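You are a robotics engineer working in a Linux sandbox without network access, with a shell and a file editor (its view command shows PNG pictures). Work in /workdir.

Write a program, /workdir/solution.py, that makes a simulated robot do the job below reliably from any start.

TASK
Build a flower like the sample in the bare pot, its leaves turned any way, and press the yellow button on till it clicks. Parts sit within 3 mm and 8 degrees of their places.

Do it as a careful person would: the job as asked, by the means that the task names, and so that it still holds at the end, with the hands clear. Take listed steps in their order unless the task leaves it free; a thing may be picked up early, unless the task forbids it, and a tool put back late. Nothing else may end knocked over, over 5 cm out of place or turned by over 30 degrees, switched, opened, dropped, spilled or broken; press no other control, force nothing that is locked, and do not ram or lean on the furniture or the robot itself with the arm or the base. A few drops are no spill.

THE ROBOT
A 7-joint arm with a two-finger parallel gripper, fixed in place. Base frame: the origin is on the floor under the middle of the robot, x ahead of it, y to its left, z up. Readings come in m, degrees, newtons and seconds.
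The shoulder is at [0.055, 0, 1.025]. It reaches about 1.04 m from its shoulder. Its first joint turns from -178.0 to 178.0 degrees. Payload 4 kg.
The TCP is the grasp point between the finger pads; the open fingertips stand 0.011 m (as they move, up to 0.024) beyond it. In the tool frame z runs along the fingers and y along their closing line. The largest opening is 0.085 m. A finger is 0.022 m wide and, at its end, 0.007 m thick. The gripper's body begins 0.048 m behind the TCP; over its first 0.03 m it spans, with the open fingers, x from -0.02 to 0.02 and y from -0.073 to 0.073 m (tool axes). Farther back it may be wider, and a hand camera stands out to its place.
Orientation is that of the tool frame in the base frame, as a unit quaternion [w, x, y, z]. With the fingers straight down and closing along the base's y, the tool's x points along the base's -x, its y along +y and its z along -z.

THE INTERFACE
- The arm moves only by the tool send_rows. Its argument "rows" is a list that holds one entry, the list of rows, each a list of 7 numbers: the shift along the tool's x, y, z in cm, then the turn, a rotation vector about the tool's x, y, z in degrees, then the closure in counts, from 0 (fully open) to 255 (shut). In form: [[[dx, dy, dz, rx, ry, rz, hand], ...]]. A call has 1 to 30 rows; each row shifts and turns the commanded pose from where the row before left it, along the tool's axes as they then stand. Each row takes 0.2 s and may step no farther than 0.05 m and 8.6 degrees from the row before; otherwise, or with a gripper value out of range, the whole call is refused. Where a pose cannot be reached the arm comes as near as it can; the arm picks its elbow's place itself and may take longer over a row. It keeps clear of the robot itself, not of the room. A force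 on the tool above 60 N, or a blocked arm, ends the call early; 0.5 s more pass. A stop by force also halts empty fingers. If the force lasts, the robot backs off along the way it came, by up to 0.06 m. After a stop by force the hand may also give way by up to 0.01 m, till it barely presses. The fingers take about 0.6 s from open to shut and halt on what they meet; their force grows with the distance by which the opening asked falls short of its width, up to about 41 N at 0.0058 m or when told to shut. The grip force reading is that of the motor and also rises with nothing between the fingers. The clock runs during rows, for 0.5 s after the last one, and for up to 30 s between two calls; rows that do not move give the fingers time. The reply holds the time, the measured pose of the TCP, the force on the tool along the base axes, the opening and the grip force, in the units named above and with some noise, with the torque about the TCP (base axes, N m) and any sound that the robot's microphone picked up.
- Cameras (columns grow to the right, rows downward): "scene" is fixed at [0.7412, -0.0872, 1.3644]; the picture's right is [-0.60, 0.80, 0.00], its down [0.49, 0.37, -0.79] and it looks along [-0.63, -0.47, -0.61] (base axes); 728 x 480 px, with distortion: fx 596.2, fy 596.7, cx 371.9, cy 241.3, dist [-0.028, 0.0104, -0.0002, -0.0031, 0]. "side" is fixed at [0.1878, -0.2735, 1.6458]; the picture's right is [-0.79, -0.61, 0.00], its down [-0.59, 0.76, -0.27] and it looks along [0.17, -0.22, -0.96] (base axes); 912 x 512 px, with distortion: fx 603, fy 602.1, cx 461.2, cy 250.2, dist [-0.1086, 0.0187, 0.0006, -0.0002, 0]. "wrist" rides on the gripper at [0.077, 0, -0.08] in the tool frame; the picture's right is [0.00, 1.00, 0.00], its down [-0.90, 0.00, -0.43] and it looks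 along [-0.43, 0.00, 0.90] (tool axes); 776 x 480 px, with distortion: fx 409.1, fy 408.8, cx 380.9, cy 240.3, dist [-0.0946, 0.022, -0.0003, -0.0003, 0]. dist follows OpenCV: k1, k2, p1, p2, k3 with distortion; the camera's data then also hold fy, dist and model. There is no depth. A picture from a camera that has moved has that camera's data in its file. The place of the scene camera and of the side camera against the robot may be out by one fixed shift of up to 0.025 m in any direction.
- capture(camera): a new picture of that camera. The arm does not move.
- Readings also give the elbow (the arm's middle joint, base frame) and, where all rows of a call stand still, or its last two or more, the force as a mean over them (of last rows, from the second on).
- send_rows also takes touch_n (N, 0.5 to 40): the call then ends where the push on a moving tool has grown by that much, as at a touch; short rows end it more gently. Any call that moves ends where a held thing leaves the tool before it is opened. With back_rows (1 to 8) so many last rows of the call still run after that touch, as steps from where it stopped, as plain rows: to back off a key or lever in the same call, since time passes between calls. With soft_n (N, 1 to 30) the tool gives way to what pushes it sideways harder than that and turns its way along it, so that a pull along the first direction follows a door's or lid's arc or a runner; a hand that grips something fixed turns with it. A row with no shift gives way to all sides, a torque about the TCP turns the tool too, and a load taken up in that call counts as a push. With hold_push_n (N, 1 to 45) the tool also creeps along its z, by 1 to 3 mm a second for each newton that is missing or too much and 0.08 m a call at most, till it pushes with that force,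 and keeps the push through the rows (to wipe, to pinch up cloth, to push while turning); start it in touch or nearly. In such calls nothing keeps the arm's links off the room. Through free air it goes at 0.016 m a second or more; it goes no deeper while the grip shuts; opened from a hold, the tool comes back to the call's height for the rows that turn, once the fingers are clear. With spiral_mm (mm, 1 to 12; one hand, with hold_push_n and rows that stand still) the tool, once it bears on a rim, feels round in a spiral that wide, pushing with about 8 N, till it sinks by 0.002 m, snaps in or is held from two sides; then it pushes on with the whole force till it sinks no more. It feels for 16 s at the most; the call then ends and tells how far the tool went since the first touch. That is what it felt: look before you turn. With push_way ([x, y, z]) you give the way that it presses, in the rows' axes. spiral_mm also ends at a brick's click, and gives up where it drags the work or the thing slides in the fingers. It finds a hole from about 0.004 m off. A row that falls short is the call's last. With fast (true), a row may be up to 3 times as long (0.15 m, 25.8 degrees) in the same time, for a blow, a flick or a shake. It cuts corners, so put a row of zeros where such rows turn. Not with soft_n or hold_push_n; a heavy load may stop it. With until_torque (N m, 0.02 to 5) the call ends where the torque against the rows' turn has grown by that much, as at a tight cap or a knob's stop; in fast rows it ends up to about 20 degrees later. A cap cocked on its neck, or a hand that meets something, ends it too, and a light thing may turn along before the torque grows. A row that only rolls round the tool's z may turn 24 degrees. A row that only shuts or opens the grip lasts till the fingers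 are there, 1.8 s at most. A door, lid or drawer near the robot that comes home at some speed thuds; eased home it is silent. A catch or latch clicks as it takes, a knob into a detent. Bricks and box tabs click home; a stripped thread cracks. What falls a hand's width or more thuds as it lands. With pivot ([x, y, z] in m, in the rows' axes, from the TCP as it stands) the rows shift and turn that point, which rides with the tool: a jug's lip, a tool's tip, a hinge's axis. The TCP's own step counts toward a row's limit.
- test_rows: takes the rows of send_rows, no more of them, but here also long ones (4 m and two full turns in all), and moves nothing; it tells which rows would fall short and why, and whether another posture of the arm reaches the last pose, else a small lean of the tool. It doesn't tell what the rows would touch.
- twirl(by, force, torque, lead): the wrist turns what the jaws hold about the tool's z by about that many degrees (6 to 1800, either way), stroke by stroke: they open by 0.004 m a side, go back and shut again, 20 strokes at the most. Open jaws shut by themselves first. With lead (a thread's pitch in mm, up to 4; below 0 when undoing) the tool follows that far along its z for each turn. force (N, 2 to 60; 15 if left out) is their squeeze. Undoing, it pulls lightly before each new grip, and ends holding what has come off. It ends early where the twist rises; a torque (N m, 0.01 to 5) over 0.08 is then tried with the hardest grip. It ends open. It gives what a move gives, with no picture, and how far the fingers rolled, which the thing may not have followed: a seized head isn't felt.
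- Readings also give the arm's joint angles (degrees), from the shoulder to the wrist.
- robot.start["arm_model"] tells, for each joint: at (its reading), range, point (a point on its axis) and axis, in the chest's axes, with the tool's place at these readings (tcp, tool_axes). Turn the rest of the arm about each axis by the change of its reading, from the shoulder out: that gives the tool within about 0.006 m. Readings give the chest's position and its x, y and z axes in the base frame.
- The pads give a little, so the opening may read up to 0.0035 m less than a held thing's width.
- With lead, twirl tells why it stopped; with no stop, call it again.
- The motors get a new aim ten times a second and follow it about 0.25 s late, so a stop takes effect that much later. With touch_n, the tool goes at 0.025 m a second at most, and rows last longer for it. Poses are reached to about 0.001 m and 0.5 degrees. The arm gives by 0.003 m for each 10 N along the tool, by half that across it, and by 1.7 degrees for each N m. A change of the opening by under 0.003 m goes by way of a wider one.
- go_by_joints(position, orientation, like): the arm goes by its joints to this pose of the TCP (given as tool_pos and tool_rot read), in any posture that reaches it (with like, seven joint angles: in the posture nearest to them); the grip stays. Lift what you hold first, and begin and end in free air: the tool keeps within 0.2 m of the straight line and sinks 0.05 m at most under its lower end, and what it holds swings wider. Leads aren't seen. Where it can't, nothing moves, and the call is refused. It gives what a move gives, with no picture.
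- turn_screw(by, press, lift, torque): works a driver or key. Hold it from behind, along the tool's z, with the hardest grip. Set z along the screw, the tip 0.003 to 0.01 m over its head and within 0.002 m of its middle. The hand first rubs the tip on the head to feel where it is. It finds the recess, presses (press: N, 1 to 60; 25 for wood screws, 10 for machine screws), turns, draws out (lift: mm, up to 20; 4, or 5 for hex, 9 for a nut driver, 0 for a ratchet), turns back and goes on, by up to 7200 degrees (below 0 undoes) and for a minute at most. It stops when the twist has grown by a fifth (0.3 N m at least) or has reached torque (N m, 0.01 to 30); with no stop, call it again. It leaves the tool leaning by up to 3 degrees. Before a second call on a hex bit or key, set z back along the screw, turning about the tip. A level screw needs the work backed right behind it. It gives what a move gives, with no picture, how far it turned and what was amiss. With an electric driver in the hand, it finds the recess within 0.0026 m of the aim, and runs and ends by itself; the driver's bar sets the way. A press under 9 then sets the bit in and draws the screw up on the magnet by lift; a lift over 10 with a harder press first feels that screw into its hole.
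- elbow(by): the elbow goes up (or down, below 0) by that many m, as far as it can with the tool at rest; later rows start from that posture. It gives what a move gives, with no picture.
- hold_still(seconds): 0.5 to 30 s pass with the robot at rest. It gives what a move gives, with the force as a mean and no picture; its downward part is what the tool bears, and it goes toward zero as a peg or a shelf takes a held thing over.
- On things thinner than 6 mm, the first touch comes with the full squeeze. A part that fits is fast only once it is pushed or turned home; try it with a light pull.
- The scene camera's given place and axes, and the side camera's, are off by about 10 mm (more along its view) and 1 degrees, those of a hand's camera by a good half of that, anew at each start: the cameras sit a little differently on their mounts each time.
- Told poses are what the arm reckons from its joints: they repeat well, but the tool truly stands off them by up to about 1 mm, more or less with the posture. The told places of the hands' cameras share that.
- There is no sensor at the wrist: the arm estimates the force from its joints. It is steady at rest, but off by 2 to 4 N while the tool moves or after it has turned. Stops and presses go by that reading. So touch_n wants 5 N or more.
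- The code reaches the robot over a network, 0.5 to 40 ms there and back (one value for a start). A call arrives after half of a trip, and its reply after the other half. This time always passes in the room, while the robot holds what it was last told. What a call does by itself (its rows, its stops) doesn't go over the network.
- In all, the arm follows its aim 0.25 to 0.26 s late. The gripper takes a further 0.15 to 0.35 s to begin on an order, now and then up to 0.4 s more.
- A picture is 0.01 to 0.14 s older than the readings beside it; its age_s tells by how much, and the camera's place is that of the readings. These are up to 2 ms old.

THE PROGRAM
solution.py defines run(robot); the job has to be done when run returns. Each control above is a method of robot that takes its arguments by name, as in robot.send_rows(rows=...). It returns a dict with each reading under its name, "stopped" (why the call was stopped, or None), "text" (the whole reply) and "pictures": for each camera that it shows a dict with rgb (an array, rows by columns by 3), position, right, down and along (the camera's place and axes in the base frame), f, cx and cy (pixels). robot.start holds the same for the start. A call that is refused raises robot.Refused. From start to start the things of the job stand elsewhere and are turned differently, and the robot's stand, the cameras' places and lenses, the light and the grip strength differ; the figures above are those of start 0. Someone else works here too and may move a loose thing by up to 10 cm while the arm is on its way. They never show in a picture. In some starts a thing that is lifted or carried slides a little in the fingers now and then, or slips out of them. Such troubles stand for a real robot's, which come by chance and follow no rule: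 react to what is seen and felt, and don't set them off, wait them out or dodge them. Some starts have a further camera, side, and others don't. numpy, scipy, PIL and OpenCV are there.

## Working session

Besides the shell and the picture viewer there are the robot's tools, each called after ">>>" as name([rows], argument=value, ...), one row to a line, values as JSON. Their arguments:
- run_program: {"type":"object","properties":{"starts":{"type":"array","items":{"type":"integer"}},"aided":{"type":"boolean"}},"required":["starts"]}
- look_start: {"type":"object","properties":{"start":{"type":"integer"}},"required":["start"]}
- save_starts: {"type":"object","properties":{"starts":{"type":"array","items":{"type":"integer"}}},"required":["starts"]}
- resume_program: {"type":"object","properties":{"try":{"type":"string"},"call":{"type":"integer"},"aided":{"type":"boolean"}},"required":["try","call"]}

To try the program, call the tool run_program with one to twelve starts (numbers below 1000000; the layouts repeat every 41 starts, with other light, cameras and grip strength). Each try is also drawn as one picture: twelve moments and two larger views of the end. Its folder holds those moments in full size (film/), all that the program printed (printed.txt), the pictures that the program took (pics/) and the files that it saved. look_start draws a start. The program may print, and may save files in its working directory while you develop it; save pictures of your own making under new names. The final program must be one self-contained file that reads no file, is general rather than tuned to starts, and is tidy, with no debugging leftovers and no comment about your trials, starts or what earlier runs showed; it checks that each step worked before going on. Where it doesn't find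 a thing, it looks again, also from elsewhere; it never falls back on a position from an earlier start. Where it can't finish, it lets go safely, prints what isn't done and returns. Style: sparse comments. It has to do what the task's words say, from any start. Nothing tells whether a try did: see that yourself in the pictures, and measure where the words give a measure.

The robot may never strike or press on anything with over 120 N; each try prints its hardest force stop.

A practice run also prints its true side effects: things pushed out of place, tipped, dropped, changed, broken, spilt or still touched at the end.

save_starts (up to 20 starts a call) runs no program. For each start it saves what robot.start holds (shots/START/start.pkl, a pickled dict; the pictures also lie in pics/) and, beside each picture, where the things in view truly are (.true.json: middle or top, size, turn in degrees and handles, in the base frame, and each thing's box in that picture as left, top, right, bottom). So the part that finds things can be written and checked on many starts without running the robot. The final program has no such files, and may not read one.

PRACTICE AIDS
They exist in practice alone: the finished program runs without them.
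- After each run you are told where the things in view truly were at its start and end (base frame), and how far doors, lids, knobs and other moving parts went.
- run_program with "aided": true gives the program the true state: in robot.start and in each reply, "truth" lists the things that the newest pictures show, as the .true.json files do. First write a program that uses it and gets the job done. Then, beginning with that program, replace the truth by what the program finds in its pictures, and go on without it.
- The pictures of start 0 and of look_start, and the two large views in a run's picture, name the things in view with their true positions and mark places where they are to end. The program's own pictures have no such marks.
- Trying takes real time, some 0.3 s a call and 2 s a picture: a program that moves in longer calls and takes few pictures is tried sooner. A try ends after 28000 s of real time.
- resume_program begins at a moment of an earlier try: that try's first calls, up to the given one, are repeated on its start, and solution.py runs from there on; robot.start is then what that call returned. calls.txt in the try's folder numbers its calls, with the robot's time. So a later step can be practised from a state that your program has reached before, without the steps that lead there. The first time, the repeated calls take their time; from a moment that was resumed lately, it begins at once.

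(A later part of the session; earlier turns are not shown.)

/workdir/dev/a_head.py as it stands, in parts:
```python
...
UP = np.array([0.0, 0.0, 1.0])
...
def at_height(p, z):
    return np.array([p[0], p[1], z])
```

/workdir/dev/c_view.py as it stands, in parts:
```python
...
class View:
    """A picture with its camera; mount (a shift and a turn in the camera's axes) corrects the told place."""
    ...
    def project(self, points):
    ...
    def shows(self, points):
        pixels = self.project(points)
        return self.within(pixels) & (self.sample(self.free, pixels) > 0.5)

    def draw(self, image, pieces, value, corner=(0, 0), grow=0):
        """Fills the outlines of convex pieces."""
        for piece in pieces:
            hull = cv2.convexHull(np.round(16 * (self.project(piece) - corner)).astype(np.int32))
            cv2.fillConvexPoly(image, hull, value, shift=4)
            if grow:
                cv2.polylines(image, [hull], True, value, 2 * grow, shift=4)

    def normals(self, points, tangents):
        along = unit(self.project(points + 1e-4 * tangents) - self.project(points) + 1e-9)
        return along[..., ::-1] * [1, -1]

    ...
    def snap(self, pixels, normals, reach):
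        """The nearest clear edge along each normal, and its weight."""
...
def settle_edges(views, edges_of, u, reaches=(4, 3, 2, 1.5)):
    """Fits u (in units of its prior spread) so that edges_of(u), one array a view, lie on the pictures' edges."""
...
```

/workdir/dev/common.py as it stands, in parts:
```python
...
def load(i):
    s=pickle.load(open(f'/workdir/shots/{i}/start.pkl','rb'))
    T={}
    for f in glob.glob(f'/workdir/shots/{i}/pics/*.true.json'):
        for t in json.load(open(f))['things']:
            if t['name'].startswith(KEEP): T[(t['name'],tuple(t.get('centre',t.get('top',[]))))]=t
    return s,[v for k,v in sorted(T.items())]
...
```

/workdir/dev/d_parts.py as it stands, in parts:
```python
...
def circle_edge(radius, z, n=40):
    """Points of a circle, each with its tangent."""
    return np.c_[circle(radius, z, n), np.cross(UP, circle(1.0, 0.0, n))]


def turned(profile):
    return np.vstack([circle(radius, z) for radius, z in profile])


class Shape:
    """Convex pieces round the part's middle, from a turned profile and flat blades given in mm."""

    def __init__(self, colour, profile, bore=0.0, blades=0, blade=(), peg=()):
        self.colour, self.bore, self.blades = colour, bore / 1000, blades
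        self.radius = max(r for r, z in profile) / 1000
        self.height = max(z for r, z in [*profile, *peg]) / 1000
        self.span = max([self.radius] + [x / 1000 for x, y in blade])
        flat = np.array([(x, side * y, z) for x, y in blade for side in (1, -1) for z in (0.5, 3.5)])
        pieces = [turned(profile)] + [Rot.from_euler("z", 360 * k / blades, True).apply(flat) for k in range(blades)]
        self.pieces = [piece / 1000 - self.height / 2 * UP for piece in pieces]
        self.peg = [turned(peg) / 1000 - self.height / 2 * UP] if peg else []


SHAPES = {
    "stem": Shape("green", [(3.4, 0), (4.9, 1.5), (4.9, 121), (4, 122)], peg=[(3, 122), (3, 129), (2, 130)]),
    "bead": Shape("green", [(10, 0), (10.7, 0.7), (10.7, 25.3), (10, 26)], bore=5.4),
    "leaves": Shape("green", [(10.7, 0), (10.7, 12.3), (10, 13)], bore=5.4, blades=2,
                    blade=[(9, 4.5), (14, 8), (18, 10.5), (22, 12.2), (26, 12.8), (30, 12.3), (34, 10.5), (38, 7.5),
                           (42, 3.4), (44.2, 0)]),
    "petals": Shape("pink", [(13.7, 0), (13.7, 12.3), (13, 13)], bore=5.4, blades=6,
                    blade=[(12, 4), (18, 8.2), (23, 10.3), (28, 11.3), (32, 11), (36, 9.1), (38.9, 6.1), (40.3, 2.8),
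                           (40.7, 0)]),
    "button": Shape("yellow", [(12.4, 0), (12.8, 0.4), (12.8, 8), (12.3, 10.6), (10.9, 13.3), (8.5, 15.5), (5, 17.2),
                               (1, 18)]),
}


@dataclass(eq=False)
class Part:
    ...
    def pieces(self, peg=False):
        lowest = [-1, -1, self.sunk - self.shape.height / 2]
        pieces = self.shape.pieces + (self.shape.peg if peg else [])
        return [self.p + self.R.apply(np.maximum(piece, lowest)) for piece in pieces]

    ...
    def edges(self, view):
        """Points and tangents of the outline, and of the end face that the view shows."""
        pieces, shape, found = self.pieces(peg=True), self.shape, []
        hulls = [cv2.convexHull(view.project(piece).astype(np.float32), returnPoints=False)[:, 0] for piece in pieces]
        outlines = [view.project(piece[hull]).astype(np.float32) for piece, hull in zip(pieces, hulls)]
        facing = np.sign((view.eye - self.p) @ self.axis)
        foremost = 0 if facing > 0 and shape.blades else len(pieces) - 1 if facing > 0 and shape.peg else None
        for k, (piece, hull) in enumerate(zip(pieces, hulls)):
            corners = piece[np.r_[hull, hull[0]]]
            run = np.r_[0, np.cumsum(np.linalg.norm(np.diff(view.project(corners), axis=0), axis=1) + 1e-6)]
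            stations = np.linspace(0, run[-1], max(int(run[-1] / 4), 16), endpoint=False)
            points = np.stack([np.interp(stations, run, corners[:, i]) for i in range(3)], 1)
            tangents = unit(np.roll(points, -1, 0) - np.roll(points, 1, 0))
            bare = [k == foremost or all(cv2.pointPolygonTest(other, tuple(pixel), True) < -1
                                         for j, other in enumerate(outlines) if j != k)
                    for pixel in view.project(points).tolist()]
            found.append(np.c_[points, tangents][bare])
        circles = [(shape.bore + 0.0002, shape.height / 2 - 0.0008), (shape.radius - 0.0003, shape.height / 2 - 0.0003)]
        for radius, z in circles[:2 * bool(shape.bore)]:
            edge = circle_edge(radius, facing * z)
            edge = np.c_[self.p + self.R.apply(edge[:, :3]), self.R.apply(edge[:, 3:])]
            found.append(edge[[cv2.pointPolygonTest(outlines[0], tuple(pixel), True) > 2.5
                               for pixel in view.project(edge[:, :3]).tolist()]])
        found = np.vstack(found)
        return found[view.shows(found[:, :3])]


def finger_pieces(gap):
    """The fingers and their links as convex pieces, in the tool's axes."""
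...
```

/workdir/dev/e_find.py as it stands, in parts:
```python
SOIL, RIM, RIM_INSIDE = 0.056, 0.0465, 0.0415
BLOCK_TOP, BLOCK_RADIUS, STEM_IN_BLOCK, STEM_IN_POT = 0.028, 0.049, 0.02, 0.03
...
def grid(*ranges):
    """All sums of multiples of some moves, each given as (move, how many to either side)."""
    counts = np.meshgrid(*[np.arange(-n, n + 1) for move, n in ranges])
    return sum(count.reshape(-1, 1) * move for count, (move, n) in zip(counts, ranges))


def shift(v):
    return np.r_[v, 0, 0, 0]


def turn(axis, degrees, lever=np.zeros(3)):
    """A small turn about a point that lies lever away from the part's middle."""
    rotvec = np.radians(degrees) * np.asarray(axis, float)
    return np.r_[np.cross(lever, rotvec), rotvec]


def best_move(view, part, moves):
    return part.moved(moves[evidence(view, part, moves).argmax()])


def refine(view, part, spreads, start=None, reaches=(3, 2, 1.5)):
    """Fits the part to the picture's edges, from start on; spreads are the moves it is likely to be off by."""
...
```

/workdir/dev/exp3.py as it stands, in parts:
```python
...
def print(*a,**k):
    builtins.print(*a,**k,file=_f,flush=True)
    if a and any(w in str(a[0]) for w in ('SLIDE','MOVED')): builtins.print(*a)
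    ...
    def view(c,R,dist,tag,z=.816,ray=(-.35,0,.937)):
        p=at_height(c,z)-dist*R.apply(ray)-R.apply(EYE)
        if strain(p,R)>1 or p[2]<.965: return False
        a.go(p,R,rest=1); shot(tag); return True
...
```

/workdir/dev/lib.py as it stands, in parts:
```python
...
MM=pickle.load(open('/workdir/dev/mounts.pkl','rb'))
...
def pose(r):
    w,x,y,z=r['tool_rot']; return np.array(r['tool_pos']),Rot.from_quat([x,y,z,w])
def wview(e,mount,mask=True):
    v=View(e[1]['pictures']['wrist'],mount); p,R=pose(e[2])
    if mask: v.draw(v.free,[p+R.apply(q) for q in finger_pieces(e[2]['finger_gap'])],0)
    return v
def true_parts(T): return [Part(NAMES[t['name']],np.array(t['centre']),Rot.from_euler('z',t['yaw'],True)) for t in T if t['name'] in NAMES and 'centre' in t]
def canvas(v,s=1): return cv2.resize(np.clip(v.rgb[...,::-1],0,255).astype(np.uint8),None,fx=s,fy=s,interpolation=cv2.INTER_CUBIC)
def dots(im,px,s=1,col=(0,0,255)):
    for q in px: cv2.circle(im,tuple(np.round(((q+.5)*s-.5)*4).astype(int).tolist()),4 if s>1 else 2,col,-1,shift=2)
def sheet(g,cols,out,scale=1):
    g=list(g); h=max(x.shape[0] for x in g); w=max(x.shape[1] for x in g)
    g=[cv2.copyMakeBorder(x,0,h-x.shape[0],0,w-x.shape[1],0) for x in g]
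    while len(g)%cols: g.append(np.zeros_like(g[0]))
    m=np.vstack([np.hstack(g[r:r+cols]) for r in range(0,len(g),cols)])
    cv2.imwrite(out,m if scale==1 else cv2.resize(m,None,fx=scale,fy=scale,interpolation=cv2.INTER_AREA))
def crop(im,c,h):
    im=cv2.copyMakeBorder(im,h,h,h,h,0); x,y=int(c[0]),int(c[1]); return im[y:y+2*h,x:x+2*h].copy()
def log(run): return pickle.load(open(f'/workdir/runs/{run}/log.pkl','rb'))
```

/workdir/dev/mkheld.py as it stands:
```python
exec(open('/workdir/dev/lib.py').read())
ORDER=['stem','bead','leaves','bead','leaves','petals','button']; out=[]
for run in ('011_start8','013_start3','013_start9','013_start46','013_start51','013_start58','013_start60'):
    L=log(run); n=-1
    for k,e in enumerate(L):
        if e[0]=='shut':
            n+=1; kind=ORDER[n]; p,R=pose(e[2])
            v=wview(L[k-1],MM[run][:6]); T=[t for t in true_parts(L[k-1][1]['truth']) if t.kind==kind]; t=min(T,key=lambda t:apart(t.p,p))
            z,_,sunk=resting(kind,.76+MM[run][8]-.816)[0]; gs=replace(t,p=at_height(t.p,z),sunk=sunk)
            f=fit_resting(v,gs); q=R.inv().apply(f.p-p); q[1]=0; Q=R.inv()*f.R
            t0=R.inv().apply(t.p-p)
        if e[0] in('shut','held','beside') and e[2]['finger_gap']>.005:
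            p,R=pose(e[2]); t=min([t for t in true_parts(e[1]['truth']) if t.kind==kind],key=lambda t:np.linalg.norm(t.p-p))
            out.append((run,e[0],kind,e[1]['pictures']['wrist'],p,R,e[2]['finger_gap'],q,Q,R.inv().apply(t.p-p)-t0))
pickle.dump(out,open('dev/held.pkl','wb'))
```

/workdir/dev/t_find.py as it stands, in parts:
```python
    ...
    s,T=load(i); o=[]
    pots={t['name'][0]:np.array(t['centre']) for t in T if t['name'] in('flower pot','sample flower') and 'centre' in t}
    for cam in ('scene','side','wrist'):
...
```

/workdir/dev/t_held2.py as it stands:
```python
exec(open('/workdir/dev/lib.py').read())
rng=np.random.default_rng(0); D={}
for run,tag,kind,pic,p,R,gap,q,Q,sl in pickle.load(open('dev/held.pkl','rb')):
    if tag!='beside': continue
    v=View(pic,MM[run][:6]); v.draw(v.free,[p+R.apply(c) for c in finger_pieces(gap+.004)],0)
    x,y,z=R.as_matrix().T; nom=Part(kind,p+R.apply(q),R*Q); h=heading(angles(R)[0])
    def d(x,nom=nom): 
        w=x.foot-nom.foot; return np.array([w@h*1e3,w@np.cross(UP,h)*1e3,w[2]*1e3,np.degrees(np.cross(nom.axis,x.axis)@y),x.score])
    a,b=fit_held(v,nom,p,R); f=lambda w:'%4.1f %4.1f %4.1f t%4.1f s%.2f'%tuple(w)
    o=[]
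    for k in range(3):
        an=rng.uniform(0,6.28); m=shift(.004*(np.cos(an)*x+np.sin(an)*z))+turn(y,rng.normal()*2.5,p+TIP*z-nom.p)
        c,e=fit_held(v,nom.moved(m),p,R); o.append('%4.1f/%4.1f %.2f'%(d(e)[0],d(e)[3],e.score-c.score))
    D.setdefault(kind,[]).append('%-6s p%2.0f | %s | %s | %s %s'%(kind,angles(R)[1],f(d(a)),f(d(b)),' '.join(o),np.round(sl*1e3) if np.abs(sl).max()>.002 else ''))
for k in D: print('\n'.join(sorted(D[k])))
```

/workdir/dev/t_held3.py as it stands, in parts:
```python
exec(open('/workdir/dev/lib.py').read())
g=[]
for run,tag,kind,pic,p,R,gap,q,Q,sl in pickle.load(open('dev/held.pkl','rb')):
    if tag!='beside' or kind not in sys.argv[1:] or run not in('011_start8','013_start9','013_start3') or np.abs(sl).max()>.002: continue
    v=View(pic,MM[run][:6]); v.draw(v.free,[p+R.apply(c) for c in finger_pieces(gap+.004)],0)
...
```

View /workdir/view/a.png

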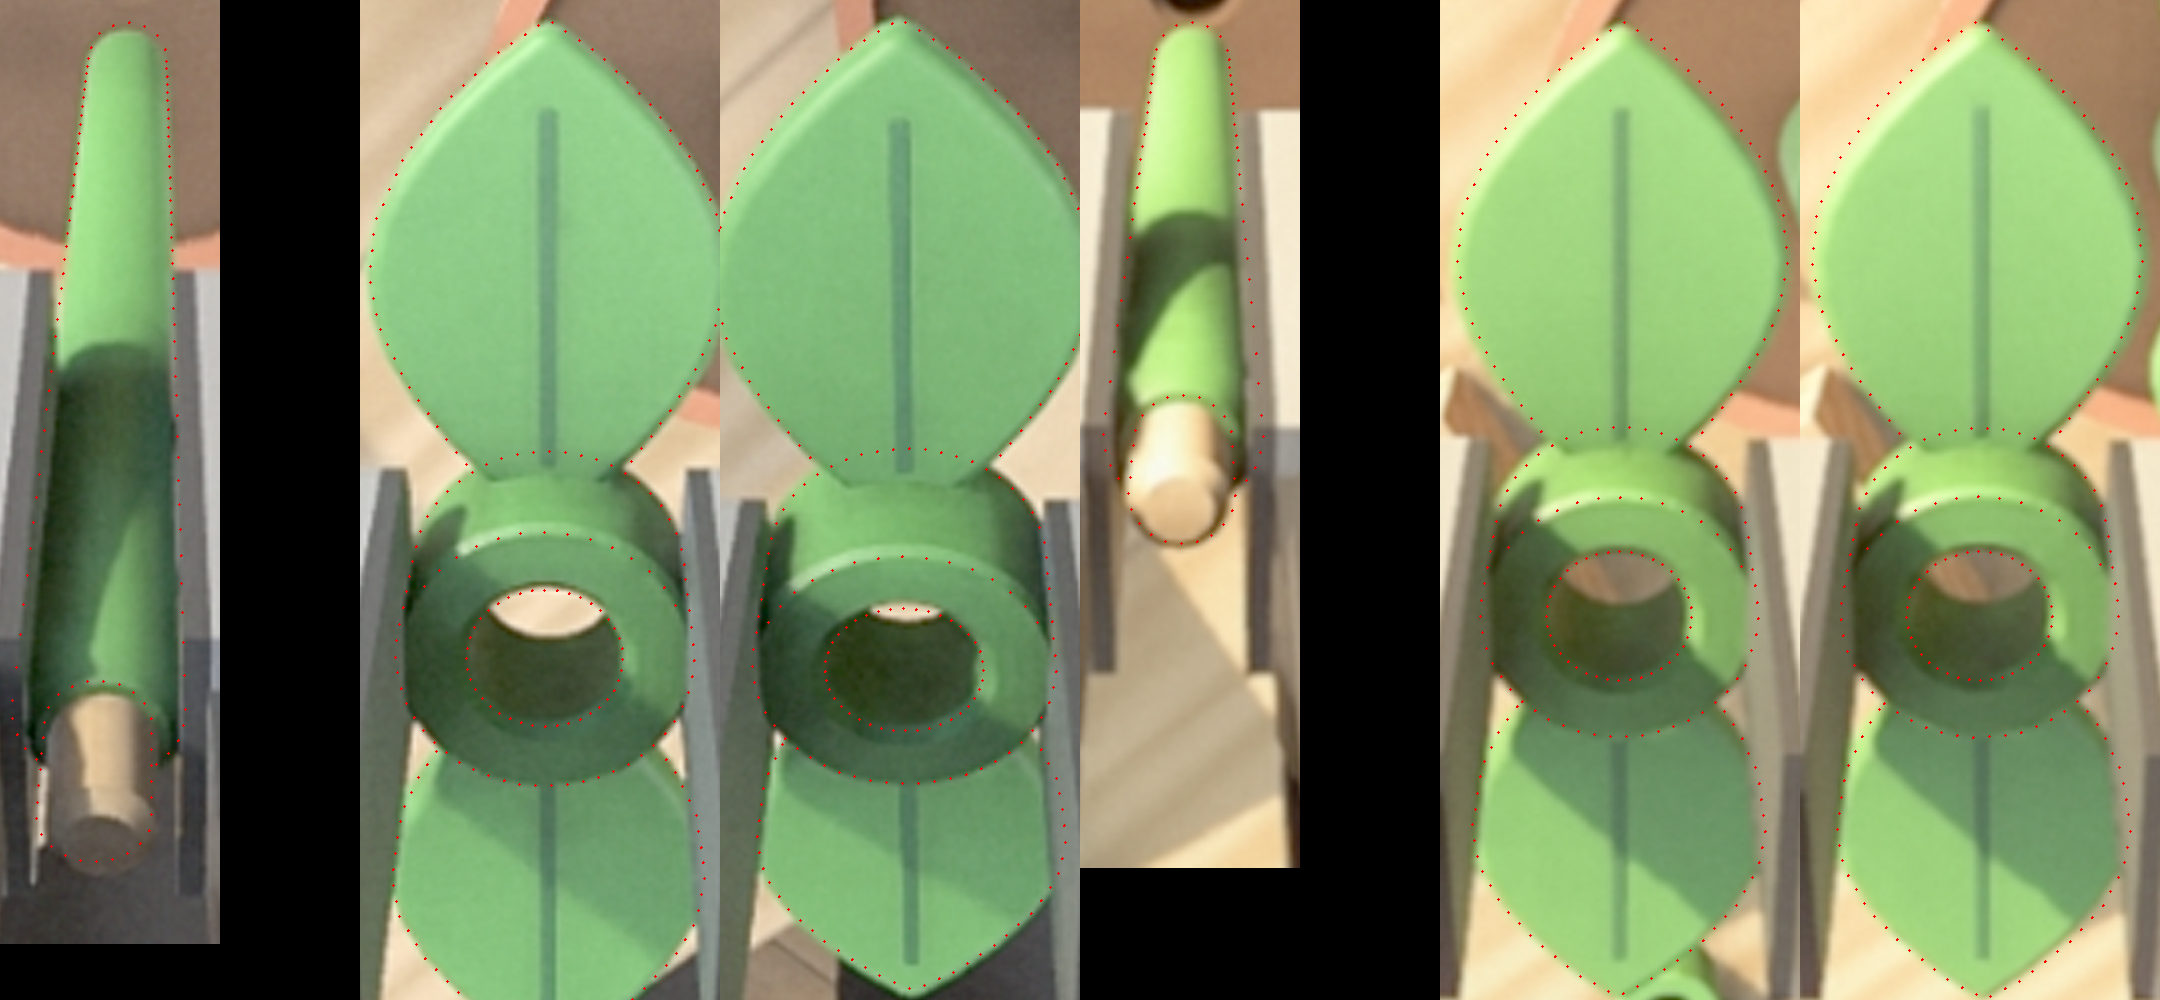

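```bash
cd /workdir; python - <<'E'
s=open('dev/d_parts.py').read()
a=s.index("            bare = [k == foremost"); b=s.index("            found.append(np.c_[points, tangents][bare])")
s=s[:a]+'''            bare = (k == foremost) & ((points - self.foot) @ self.axis > 0.004)
            bare |= [all(cv2.pointPolygonTest(other, tuple(pixel), True) < -1 for j, other in enumerate(outlines) if j != k)
                     for pixel in view.project(points).tolist()]
'''+s[b:]
open('dev/d_parts.py','w').write(s)
E
cat > dev/t_shapefit.py <<'E'
exec(open('/workdir/dev/lib.py').read())
kind=sys.argv[1]
LB=np.array([(9, 4.5), (14, 8), (18, 10.5), (22, 12.2), (26, 12.8), (30, 12.3), (34, 10.5), (38, 7.5),(42, 3.4), (44.2, 0)])
PB=np.array([(12, 4), (18, 8.2), (23, 10.3), (28, 11.3), (32, 11), (36, 9.1), (38.9, 6.1), (40.3, 2.8),(40.7, 0)])
def bl(sh,z0,z1):
    for q in sh.pieces[1:]: q[:,2]=np.tile([z0,z1],len(q)//2)/1e3-sh.height/2
    return sh
if kind=='stem':
    x=np.array([3.4,2,4.9,120,3.8,122,3,3.2,128,2.2]); mk=lambda x:Shape('green',[(x[0],0),(x[2],x[1]),(x[2],x[3]),(x[4],x[5])],peg=[(x[6],x[5]),(x[7],x[8]),(x[9],130)])
if kind=='leaves':
    x=np.r_[10.7,12.3,10,.5,3.5,44.2,LB[:-1,1]]; mk=lambda x:bl(Shape('green',[(x[0],0),(x[0],x[1]),(x[2],13)],5.4,2,list(zip(np.r_[LB[:-1,0],x[5]],np.r_[x[6:],0]))),x[3],x[4])
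if kind=='petals':
    x=np.r_[13.7,12.3,13,.5,3.5,40.7,PB[:-1,1]]; mk=lambda x:bl(Shape('pink',[(x[0],0),(x[0],x[1]),(x[2],13)],5.4,6,list(zip(np.r_[PB[:-1,0]*x[5]/40.7,x[5]],np.r_[x[6:],0]))),x[3],x[4])
V=[]
for run,tag,k,pic,p,R,gap,q,Q,sl in pickle.load(open('dev/held.pkl','rb')):
    if k!=kind or np.abs(sl).max()>.002 or tag=='shut' and kind!='stem': continue
    v=View(pic,MM[run][:6]); v.draw(v.free,[p+R.apply(c) for c in finger_pieces(gap+.004)],0); v.colour={SHAPES[kind].colour:v.colour[SHAPES[kind].colour]}
    V.append([v,Part(kind,p+R.apply(q),R*Q),R])
def score(x,P):
    SHAPES[kind]=mk(x); s=0
    for (v,_,_),part in zip(V,P):
        E=part.edges(v); px=v.project(E[:,:3]); n=v.normals(E[:,:3],E[:,3:]); t,w=v.snap(px,n,2.5); d=((t-px)*n).sum(1)
        s+=(w*np.exp(-.5*(d/.8)**2)).sum()/len(E)
    return s/len(V)
for it,st in enumerate((.5,.4,.25,.15)):
    SHAPES[kind]=mk(x)
    P=[refine(v,n,[shift(.001*R.apply([1,0,0])),shift(.00005*UP),shift(.0006*R.apply([0,1,0])),turn(R.apply([1,0,0]),.2),turn(n.axis,5)]) for v,n,R in V]
    best=score(x,P)
    for i in range(len(x)):
        for sg in (1,-1):
            ok=False
            for _ in range(4):
                y=x.copy(); y[i]+=sg*st; s=score(y,P)
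                if s<=best: break
                x,best,ok=y,s,True
            if ok: break
    print(kind,round(best,3),np.round(x,2),'dx',np.round(np.mean([(a.p-n.p)@R.apply([1,0,0]) for a,(v,n,R) in zip(P,V)])*1e3,2),flush=True)
E
(python dev/t_shapefit.py stem; python dev/t_shapefit.py petals) & python dev/t_shapefit.py leaves; wait
```

```text
stem 0.58 [  3.4   3.5   4.9 120.    3.8 122.    3.    3.2 128.    0.2] dx 0.03
leaves 0.531 [10.7 10.3 10.   1.   3.5 44.2  4.   8.  11.  12.7 13.3 12.3 10.5  7.5
  3.4] dx -0.21
stem 0.591 [  3.4   3.5   4.9 120.    3.  121.6   3.    3.2 128.    0.6] dx 0.07
stem 0.6 [  3.4    3.75   4.9  119.75   3.   121.6    3.     3.2  128.     0.35] dx 0.07
leaves 0.566 [10.7  9.1 10.   1.4  3.5 44.2  4.   8.  11.  12.7 13.3 12.3 10.5  7.5
  3.4] dx -0.22
stem 0.604 [  3.55   4.05   4.9  119.75   2.85 121.6    3.     3.2  128.     0.35] dx 0.05
leaves 0.572 [10.7   9.35 10.    1.65  3.5  44.45  4.25  8.25 11.   12.45 13.05 12.3
 10.5   7.25  3.4 ] dx -0.17
petals 0.512 [13.7 11.3 12.   1.5  3.  40.7  4.   8.2 10.3 11.3 11.   9.6  6.1  2.3] dx 0.3
leaves 0.586 [10.7   9.05 10.    1.8   3.5  44.45  4.1   8.25 11.   12.6  13.05 12.3
 10.5   7.25  3.4 ] dx -0.12
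petals 0.522 [13.7 10.9 11.6  1.5  3.  40.7  4.   8.2 10.3 11.3 11.   9.2  6.5  2.3] dx 0.28
petals 0.525 [13.7  10.9  11.85  1.25  3.   40.7   4.25  8.2  10.3  11.3  11.    9.2
  6.5   2.3 ] dx 0.26
petals 0.528 [13.7  11.05 11.7   1.25  2.85 40.7   4.25  8.35 10.45 11.3  10.85  9.35
  6.35  2.3 ] dx 0.23
```

```bash
cd /workdir; python - <<'E'
s=open('dev/d_parts.py').read()
a=s.index("class Shape:"); b=s.index("@dataclass(eq=False)")
s=s[:a]+'''class Shape:
    """Convex pieces round the part's middle, from a turned profile and flat blades given in mm."""

    def __init__(self, colour, height, profile, bore=0.0, blades=0, blade=(), peg=()):
        self.colour, self.height, self.bore, self.blades = colour, height / 1000, bore / 1000, blades
        self.radius = max(r for r, z in profile) / 1000
        self.span = max([self.radius] + [x / 1000 for x, y in blade])
        flat = np.array([(x, side * y, z) for x, y in blade for side in (1, -1) for z in (1.4, 3.2)])
        pieces = [turned(profile)] + [Rot.from_euler("z", 360 * k / blades, True).apply(flat) for k in range(blades)]
        self.pieces = [piece / 1000 - self.height / 2 * UP for piece in pieces]
        self.peg = [turned(peg) / 1000 - self.height / 2 * UP] if peg else []


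SHAPES = {
    "stem": Shape("green", 130, [(3.4, 0), (4.9, 3.8), (4.9, 119.8), (3.2, 121.6)],
                  peg=[(3, 121.6), (3.2, 127.8), (2, 129.6)]),
    "bead": Shape("green", 26, [(10, 0), (10.7, 0.7), (10.7, 25), (9.8, 25.9)], bore=5.4),
    "leaves": Shape("green", 13, [(10.7, 0), (10.7, 11.3), (9.6, 12.7)], bore=5.4, blades=2,
                    blade=[(9, 4.2), (14, 8.2), (18, 11), (22, 12.6), (26, 13), (30, 12.3), (34, 10.5), (38, 7.3),
                           (42, 3.4), (44.4, 0)]),
    "petals": Shape("pink", 13, [(13.7, 0), (13.7, 11.3), (12.3, 12.8)], bore=5.4, blades=6,
                    blade=[(12, 4.2), (18, 8.3), (23, 10.4), (28, 11.3), (32, 10.9), (36, 9.3), (38.9, 6.3),
                           (40.3, 2.3), (40.7, 0)]),
    "button": Shape("yellow", 18, [(12.4, 0), (12.9, 0.4), (12.9, 8), (12.4, 10.6), (11, 13.3), (8.5, 15.5),
                                   (5, 17.2), (1, 18)]),
}


'''+s[b:]
open('dev/d_parts.py','w').write(s)
E
python dev/mkheld.py; python dev/t_held2.py | grep -v ^bead
```

```text
stem   p 0 |  0.4  0.9 -0.0 t 0.0 s0.85 | -0.9  0.9 -3.9 t-2.6 s0.93 | -0.6/-4.2 0.14  0.1/-3.0 0.09 -4.7/-4.5 0.13 
stem   p 0 |  0.7 -0.5 -0.1 t 0.0 s0.77 | -0.8 -0.5 -4.7 t-3.1 s0.86 | -0.9/-4.2 0.00  0.2/-4.0 0.05 -1.6/-2.9 0.15 
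stem   p 0 |  0.9 -0.1 -0.2 t 0.0 s0.85 | -0.8 -0.2 -5.1 t-3.1 s0.87 | -2.0/-3.4 0.07  1.3/-0.1 0.02  0.7/ 0.7 0.12 
stem   p-0 |  0.1 -0.8 -0.1 t-0.1 s0.81 | -1.5 -0.9 -4.6 t-4.2 s0.91 | -0.4/-4.7 0.03 -1.7/-4.0 0.13 -1.2/-3.4 0.12 
stem   p-0 |  0.6 -0.5 -0.0 t 0.1 s0.80 | -1.3 -0.5 -5.0 t-3.8 s0.89 | -0.3/-5.6 0.07 -1.6/-3.9 0.08 -0.2/-3.4 0.01 
stem   p10 | -0.3 -0.7 -0.0 t-0.2 s0.90 | -1.5 -0.7 -3.8 t-3.5 s0.93 | -1.4/-3.6 0.09 -1.1/-3.7 0.16 -0.6/-4.1 0.05 
stem   p20 |  0.2  0.3  0.0 t-0.2 s0.76 | -0.5  0.3 -2.1 t-3.3 s0.90 | -0.5/-2.2 0.10 -1.0/-2.7 0.18  7.9/ 3.4 0.06 
leaves p 0 |  0.1 -1.0 -0.0 t-0.2 s0.91 | -0.7 -1.0 -1.4 t-1.1 s0.90 | -0.8/-1.2 0.13 -0.4/-0.8 0.04 -0.8/-1.0 0.24 
leaves p 0 | -0.4 -0.2  0.0 t-0.5 s0.92 | -0.6 -0.2 -0.3 t-0.9 s0.92 | -0.6/-0.9 0.01 -0.6/-0.9 0.00 -0.6/-0.8 0.05 
leaves p 0 | -0.4 -0.7  0.1 t-0.1 s0.91 | -1.1 -0.7 -1.1 t-0.6 s0.92 | -0.9/-0.4 0.11 -1.0/-0.5 0.17 -2.4/-1.9 0.02 
leaves p 0 | -0.6 -0.5  0.1 t 0.0 s0.91 | -1.7 -0.5 -1.6 t-0.6 s0.95 | -1.7/-0.6 0.01 -1.8/-0.7 0.16 -1.8/-0.8 0.13 
leaves p 0 | -1.8 -0.5  0.9 t-0.4 s0.96 | -1.7 -0.6  1.4 t-1.0 s0.98 | -1.6/-1.0 0.01 -2.5/-1.7 0.10 -2.7/-1.8 0.13 [ 0.  0. -4.]
leaves p-0 |  0.5 -0.7 -0.1 t-0.1 s0.99 | -0.9 -0.6 -2.6 t-1.6 s0.98 | -0.1/-0.7 0.13 -1.1/-1.8 0.17 -0.1/-0.6 0.14 
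leaves p-0 | -0.1 -0.0 -0.2 t-0.4 s0.95 | -0.5 -0.0 -0.8 t-1.0 s0.96 | -0.5/-1.0 0.11 -0.5/-1.0 0.07 -0.4/-0.9 0.15 
leaves p-0 | -0.2  0.2 -0.2 t-0.3 s0.96 | -0.9  0.1 -1.3 t-1.0 s0.96 | -0.9/-1.1 0.15 -0.8/-1.0 0.19 -1.0/-1.2 0.08 
leaves p-0 | -0.3  0.1 -0.1 t-0.0 s0.95 | -1.3 -0.0 -1.8 t-0.8 s0.95 | -1.1/-0.6 0.09 -1.4/-0.9 0.12 -1.4/-0.9 0.11 
leaves p-0 | -0.5 -1.2  0.1 t-0.1 s0.95 | -1.5 -1.2 -1.6 t-0.9 s0.96 | -1.6/-1.1 0.14  0.4/ 0.4 0.05 -1.4/-0.9 0.01 
leaves p10 |  0.1 -0.3 -0.1 t-0.2 s1.01 | -0.1 -0.3 -0.5 t-0.7 s1.01 |  0.0/-0.5 0.13 -0.0/-0.6 0.24  0.0/-0.5 0.15 
leaves p10 | -0.8  0.2 -0.0 t-0.1 s0.90 | -1.2  0.3 -1.0 t-0.7 s0.91 | -1.6/-1.1 0.18 -1.8/-1.5 0.13 -0.4/ 0.3 0.05 
leaves p10 | -1.2  0.3 -0.1 t-0.2 s0.89 | -1.8  0.4 -1.6 t-1.2 s0.92 | -2.0/-1.6 0.10 -3.4/-2.2 0.09 -1.8/-2.2 0.05 
petals p 0 |  0.5  0.3 -0.3 t-0.5 s0.87 | -0.2  0.3 -1.5 t-1.5 s0.85 | -0.1/-1.4 0.12 -0.1/-1.5 0.03 -0.1/-1.4 0.13 
petals p-0 |  0.4 -0.8 -0.3 t-0.2 s0.90 | -0.8 -0.7 -2.1 t-1.1 s0.88 | -0.8/-1.2 0.07 -0.7/-1.2 -0.01 -0.7/-1.1 -0.01 
petals p20 |  0.4  0.2 -0.3 t-0.0 s0.83 |  0.2  0.1 -1.1 t-0.5 s0.84 |  0.1/-0.6 0.01  0.1/-0.4 0.04  0.1/-0.5 0.09 
petals p32 |  0.4 -0.3  0.0 t-0.1 s0.93 |  0.4 -0.3 -0.3 t-0.3 s0.93 |  0.4/-0.3 0.02  0.4/-0.3 0.07  0.4/-0.2 0.01 
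petals p38 | -0.1 -0.2 -0.6 t 0.2 s0.90 | -0.0 -0.3 -1.8 t 1.3 s0.91 | -0.0/ 1.2 0.05 -0.1/ 1.6 0.01 -0.0/ 1.5 0.16 
button p-0 |  0.5 -0.9 -0.1 t-0.0 s0.98 |  0.6 -0.9  0.0 t-0.3 s0.98 |  1.6/ 1.5 0.23  1.8/-1.6 0.24  1.9/-2.0 0.22 
button p-0 |  0.6  0.0 -0.0 t-0.0 s1.07 |  1.0 -0.0  0.5 t-0.4 s1.06 | -0.2/ 2.4 0.14  2.1/ 1.8 -0.04 -0.3/-3.6 0.09 
button p20 | -0.3 -0.6 -0.0 t-0.0 s1.03 | -0.2 -0.6  0.3 t-0.0 s1.01 |  0.6/-2.1 0.06  0.6/-0.6 0.04  0.7/-0.2 0.02 
button p20 | -0.4  0.1 -0.0 t-0.0 s0.91 | -0.3  0.1  0.5 t 0.1 s0.89 |  0.5/ 2.1 -0.03  0.6/ 4.9 0.13 -0.7/-1.2 0.04 
button p32 |  0.1 -0.5  0.1 t 0.0 s1.17 |  0.2 -0.5  0.3 t 0.3 s1.16 | -0.1/ 0.3 0.00  0.7/ 3.3 0.03  0.2/ 4.0 0.04 
```

```bash
cd /workdir; cat >> dev/e_find.py <<'E'


def pot_edges(soil, bare=True):
    circles = [(RIM, 0.002, 48), (RIM_INSIDE, 0.002, 48), (0.0052, -0.0015, 32)]
    return np.vstack([circle_edge(*c) for c in circles[:2 + bare]]) + np.r_[soil, 0, 0, 0]


def fit_pot(view, soil, bare, reach=0.004, depth=0.0002):
    """The middle of the soil, and the share of the rim in view that is found there."""
    edges = pot_edges(soil, bare)
    edges = edges[view.shows(edges[:, :3])]
    if len(edges) < 30:
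        return soil, 0.0
    shifts = grid(*[(0.001 * axis, int(reach / 0.001)) for axis in np.eye(3)[:2]])
    contrast = view.contrast(view.project(edges[:, :3] + shifts[:, None]), view.normals(edges[:, :3], edges[:, 3:]), 2)
    spread = np.array([0.004, 0.004, depth])
    u, weights = settle_edges([view], lambda u: [edges + np.r_[u * spread, 0, 0, 0]],
                              shifts[contrast.mean(1).argmax()] / spread, (5, 4, 3, 2, 1.5))
    return soil + u * spread, float(weights.mean())


def fit_planted(view, soil, covered):
    """The stem in the pot, which has a little play; parts cover so much of it above the soil."""
    shape = SHAPES["stem"]
    sunk = max(STEM_IN_POT + covered, shape.height - 0.03)
    stem = Part("stem", soil + (shape.height / 2 - STEM_IN_POT) * UP, Rot.identity(), sunk)
    leans = [turn(axis, 0.3, soil - stem.p) for axis in np.eye(3)[:2]]
    start = best_move(view, stem, grid(*[(lean, 6) for lean in leans]))
    return refine(view, stem, [2.5 * lean for lean in leans] + [shift(0.0003 * UP)], start)
E
sed -i 's/finger_pieces(gap+.004)/finger_pieces(gap+(.004 if kind!="stem" else -.002))/' dev/t_held2.py; python dev/t_held2.py | grep ^stem
cat > dev/t_tip.py <<'E'
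exec(open('/workdir/dev/lib.py').read())
HS=[0,0,.026,.039,.065,.078,.091,.091]; g=[]
for run in ('011_start8','013_start3','013_start9','013_start46','013_start58','013_start60'):
    L=log(run); n=0; o=[]
    for k,e in enumerate(L):
        if e[0]=='after': n+=1
        if e[0] in('after','beside') and 0<n<7:
            v=wview(e,MM[run][:6]); T=e[1]['truth']
            c=[t['centre'] for t in T if t['name']=='flower pot']
            if c: soil=at_height(c[0],MM[run][8])
            if e[0]=='beside':
                p,R=pose(e[2]); t=min(true_parts(T),key=lambda t:np.linalg.norm(t.p-p)); v.draw(v.free,t.pieces(),0,grow=3)
            s,q=fit_pot(v,soil,False); st=fit_planted(v,s,HS[n]); tip=st.p+st.axis*.065
            o.append('%s%d q%.1f(%4.1f %4.1f) s%.2f(%4.1f %4.1f)'%(e[0][0],n,q,*(s-soil)[:2]*1e3,st.score,*(tip-s)[:2]*1e3))
            im=canvas(v,3); dots(im,v.project(st.edges(v)[:,:3]),3); g.append(crop(im,v.project(tip)*3,70))
    print(run)
    for i in range(0,len(o),4): print('  ',' | '.join(o[i:i+4]))
sheet(g,12,'view/a.png')
E
python dev/t_tip.py
```

```text
stem   p 0 |  0.6  0.8 -0.2 t-0.1 s0.92 |  0.1  0.7 -1.1 t-0.4 s0.95 |  0.3/-2.2 0.13  0.9/-1.4 0.14 -2.6/-3.4 0.20 
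stem   p 0 |  0.8 -0.3 -0.1 t 0.1 s0.91 | -1.3 -0.4 -5.8 t-3.8 s1.01 | -1.0/-4.4 0.06  0.2/-4.1 0.03 -1.2/-2.1 0.18 
stem   p 0 |  0.9 -0.2 -0.2 t 0.0 s0.85 | -1.0 -0.2 -5.5 t-3.8 s0.99 | -1.9/-3.4 0.25 -0.3/-4.1 0.16  6.9/ 0.5 0.05 
stem   p-0 |  0.3 -0.6 -0.1 t-0.0 s0.92 | -1.3 -0.6 -4.1 t-3.3 s0.97 | -0.4/-4.7 0.06 -1.6/-3.7 0.19 -0.1/-0.6 0.04 
stem   p-0 |  0.7 -0.3 -0.1 t 0.1 s0.90 | -1.1 -0.3 -4.9 t-3.1 s0.92 | -0.2/-5.2 0.07 -1.7/-3.9 0.08  0.3/-1.6 0.06 
stem   p10 | -0.3 -0.7  0.0 t-0.1 s0.80 | -1.5 -0.6 -3.5 t-3.6 s1.01 | -1.4/-3.7 0.27 -1.2/-4.0 0.25 -0.6/-3.9 0.20 
stem   p20 | -0.2  0.4  0.0 t-0.1 s0.74 | -0.4  0.3 -2.0 t-2.9 s0.92 | -0.3/-1.1 0.08 -1.0/-2.6 0.15  8.1/ 2.8 0.04 
011_start8
   a1 q0.9( 0.2  0.2) s0.58( 1.2 -0.2) | b1 q0.9( 0.0  0.1) s0.62( 0.5 -0.0) | a2 q0.9( 0.3  0.5) s0.45( 1.8  0.8) | b2 q0.8( 0.1  0.3) s0.58( 0.7  0.4)
   a3 q0.8(-0.1  0.0) s0.45(-0.3  2.4) | b3 q0.8(-0.0  0.0) s0.48( 1.8  2.3) | a4 q0.8( 0.2  0.1) s0.46( 1.9  1.9) | b4 q0.7(-0.0  0.1) s0.49( 1.5  0.4)
   a5 q0.8( 0.1  0.2) s0.42( 1.6  2.3) | b5 q0.7( 0.4  0.1) s0.00( 0.0  0.0) | a6 q0.2( 2.9  4.6) s0.53(-1.6 -2.9) | b6 q0.2( 0.1  0.1) s0.60( 1.0 -0.0)
013_start3
   a1 q0.8(-0.1  0.2) s0.51( 0.9  0.7) | b1 q0.9(-0.1  0.6) s0.57(-0.1  0.3) | a2 q0.9( 0.2  0.6) s0.47( 0.7  1.8) | b2 q0.8(-0.5  0.6) s0.58( 0.6  1.1)
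   a3 q0.8(-0.3  0.4) s0.41(-1.2  2.4) | b3 q0.8(-0.6  0.5) s0.37( 1.7  1.0) | a4 q0.8(-0.2 -0.1) s0.41( 1.7  1.2) | b4 q0.7(-0.4  0.6) s0.52( 2.2  0.6)
   a5 q0.8(-0.3  0.4) s0.39( 1.5  1.2) | b5 q0.8(-0.2  0.4) s0.00( 0.0  0.0) | a6 q0.4(-0.0  0.3) s0.57( 1.9  1.3) | b6 q0.2(-3.4 -4.2) s0.27( 3.0  2.5)
013_start9
   a1 q0.9(-0.5 -0.3) s0.55( 1.1 -0.2) | b1 q0.9(-0.6 -0.0) s0.51( 1.4 -0.4) | a2 q0.9(-0.3 -0.1) s0.54( 1.3 -0.3) | b2 q0.8( 0.0 -0.1) s0.57( 0.9  0.2)
   a3 q0.8(-0.3 -0.2) s0.33(-1.8 -1.9) | b3 q0.8(-0.3 -0.3) s0.28( 1.5 -0.8) | a4 q0.8(-0.3 -0.4) s0.37( 1.8 -0.6) | b4 q0.7(-0.2 -0.2) s0.48( 1.1  0.1)
   a5 q0.8(-0.2 -0.3) s0.43(-1.3 -2.9) | b5 q0.8(-0.3  0.1) s0.38( 2.5 -0.7) | a6 q0.5(-0.3 -0.4) s0.57( 2.7 -1.1) | b6 q0.3(-0.3 -0.2) s0.54( 2.4  0.4)
013_start46
   a1 q0.9(-0.8 -0.3) s0.58( 0.4 -1.2) | b1 q0.9(-0.9 -0.5) s0.50( 1.7 -2.0) | a2 q0.9(-0.5 -0.5) s0.56( 0.8 -1.5) | b2 q0.8(-0.6  0.1) s0.60( 1.0 -1.5)
   a3 q0.8(-0.8 -0.5) s0.38(-1.3 -2.0) | b3 q0.9(-0.4 -0.3) s0.44(-1.2  2.0) | a4 q0.8( 0.2 -0.3) s0.49( 1.9  0.0) | b4 q0.8(-0.9  0.2) s0.55( 1.9 -0.9)
   a5 q0.8(-0.8 -0.2) s0.45( 2.1 -0.2)
013_start58
   a1 q0.8(-1.0 -0.0) s0.57( 1.1 -0.8) | b1 q0.9(-1.1  0.0) s0.49( 1.4 -1.4) | a2 q0.9(-0.4  0.0) s0.54( 0.9 -1.0) | b2 q0.8(-1.1  0.5) s0.58( 1.2 -0.5)
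   a3 q0.8(-1.1 -0.0) s0.34( 1.0  0.1) | b3 q0.9(-1.4 -0.3) s0.38( 2.6  1.8) | a4 q0.8(-1.0 -0.2) s0.45( 1.5 -1.1) | b4 q0.8(-1.3  0.5) s0.48( 1.1 -0.4)
   a5 q0.8(-1.0 -0.1) s0.44( 0.1 -2.2) | b5 q0.9(-1.5 -0.3) s0.45( 2.0 -1.4) | a6 q0.5(-1.3 -0.3) s0.54( 1.5 -1.4) | b6 q0.2(-0.8  0.1) s0.57( 0.2 -0.5)
013_start60
   a1 q0.8( 0.0  0.3) s0.58( 0.1 -1.2) | b1 q0.8(-0.3 -0.2) s0.71( 2.2 -2.2) | a2 q0.9( 0.1 -0.4) s0.49( 0.3 -1.4) | b2 q0.7( 0.2  0.5) s0.59( 0.4 -0.9)
   a3 q0.8(-0.1 -0.0) s0.30( 1.6  0.2) | b3 q0.7(-0.4  0.0) s0.42( 2.1 -1.7) | a4 q0.8(-0.2 -0.2) s0.46( 2.6  2.6) | b4 q0.7( 0.1  0.4) s0.51( 0.8 -1.0)
   a5 q0.7(-0.2 -0.0) s0.41( 1.9 -0.1) | b5 q0.7(-0.3 -0.1) s0.00( 0.0  0.0) | a6 q0.3( 2.2  4.4) s0.47(-2.1 -3.8) | b6 q0.4(-0.4  0.2) s0.48( 1.7 -0.3)
```

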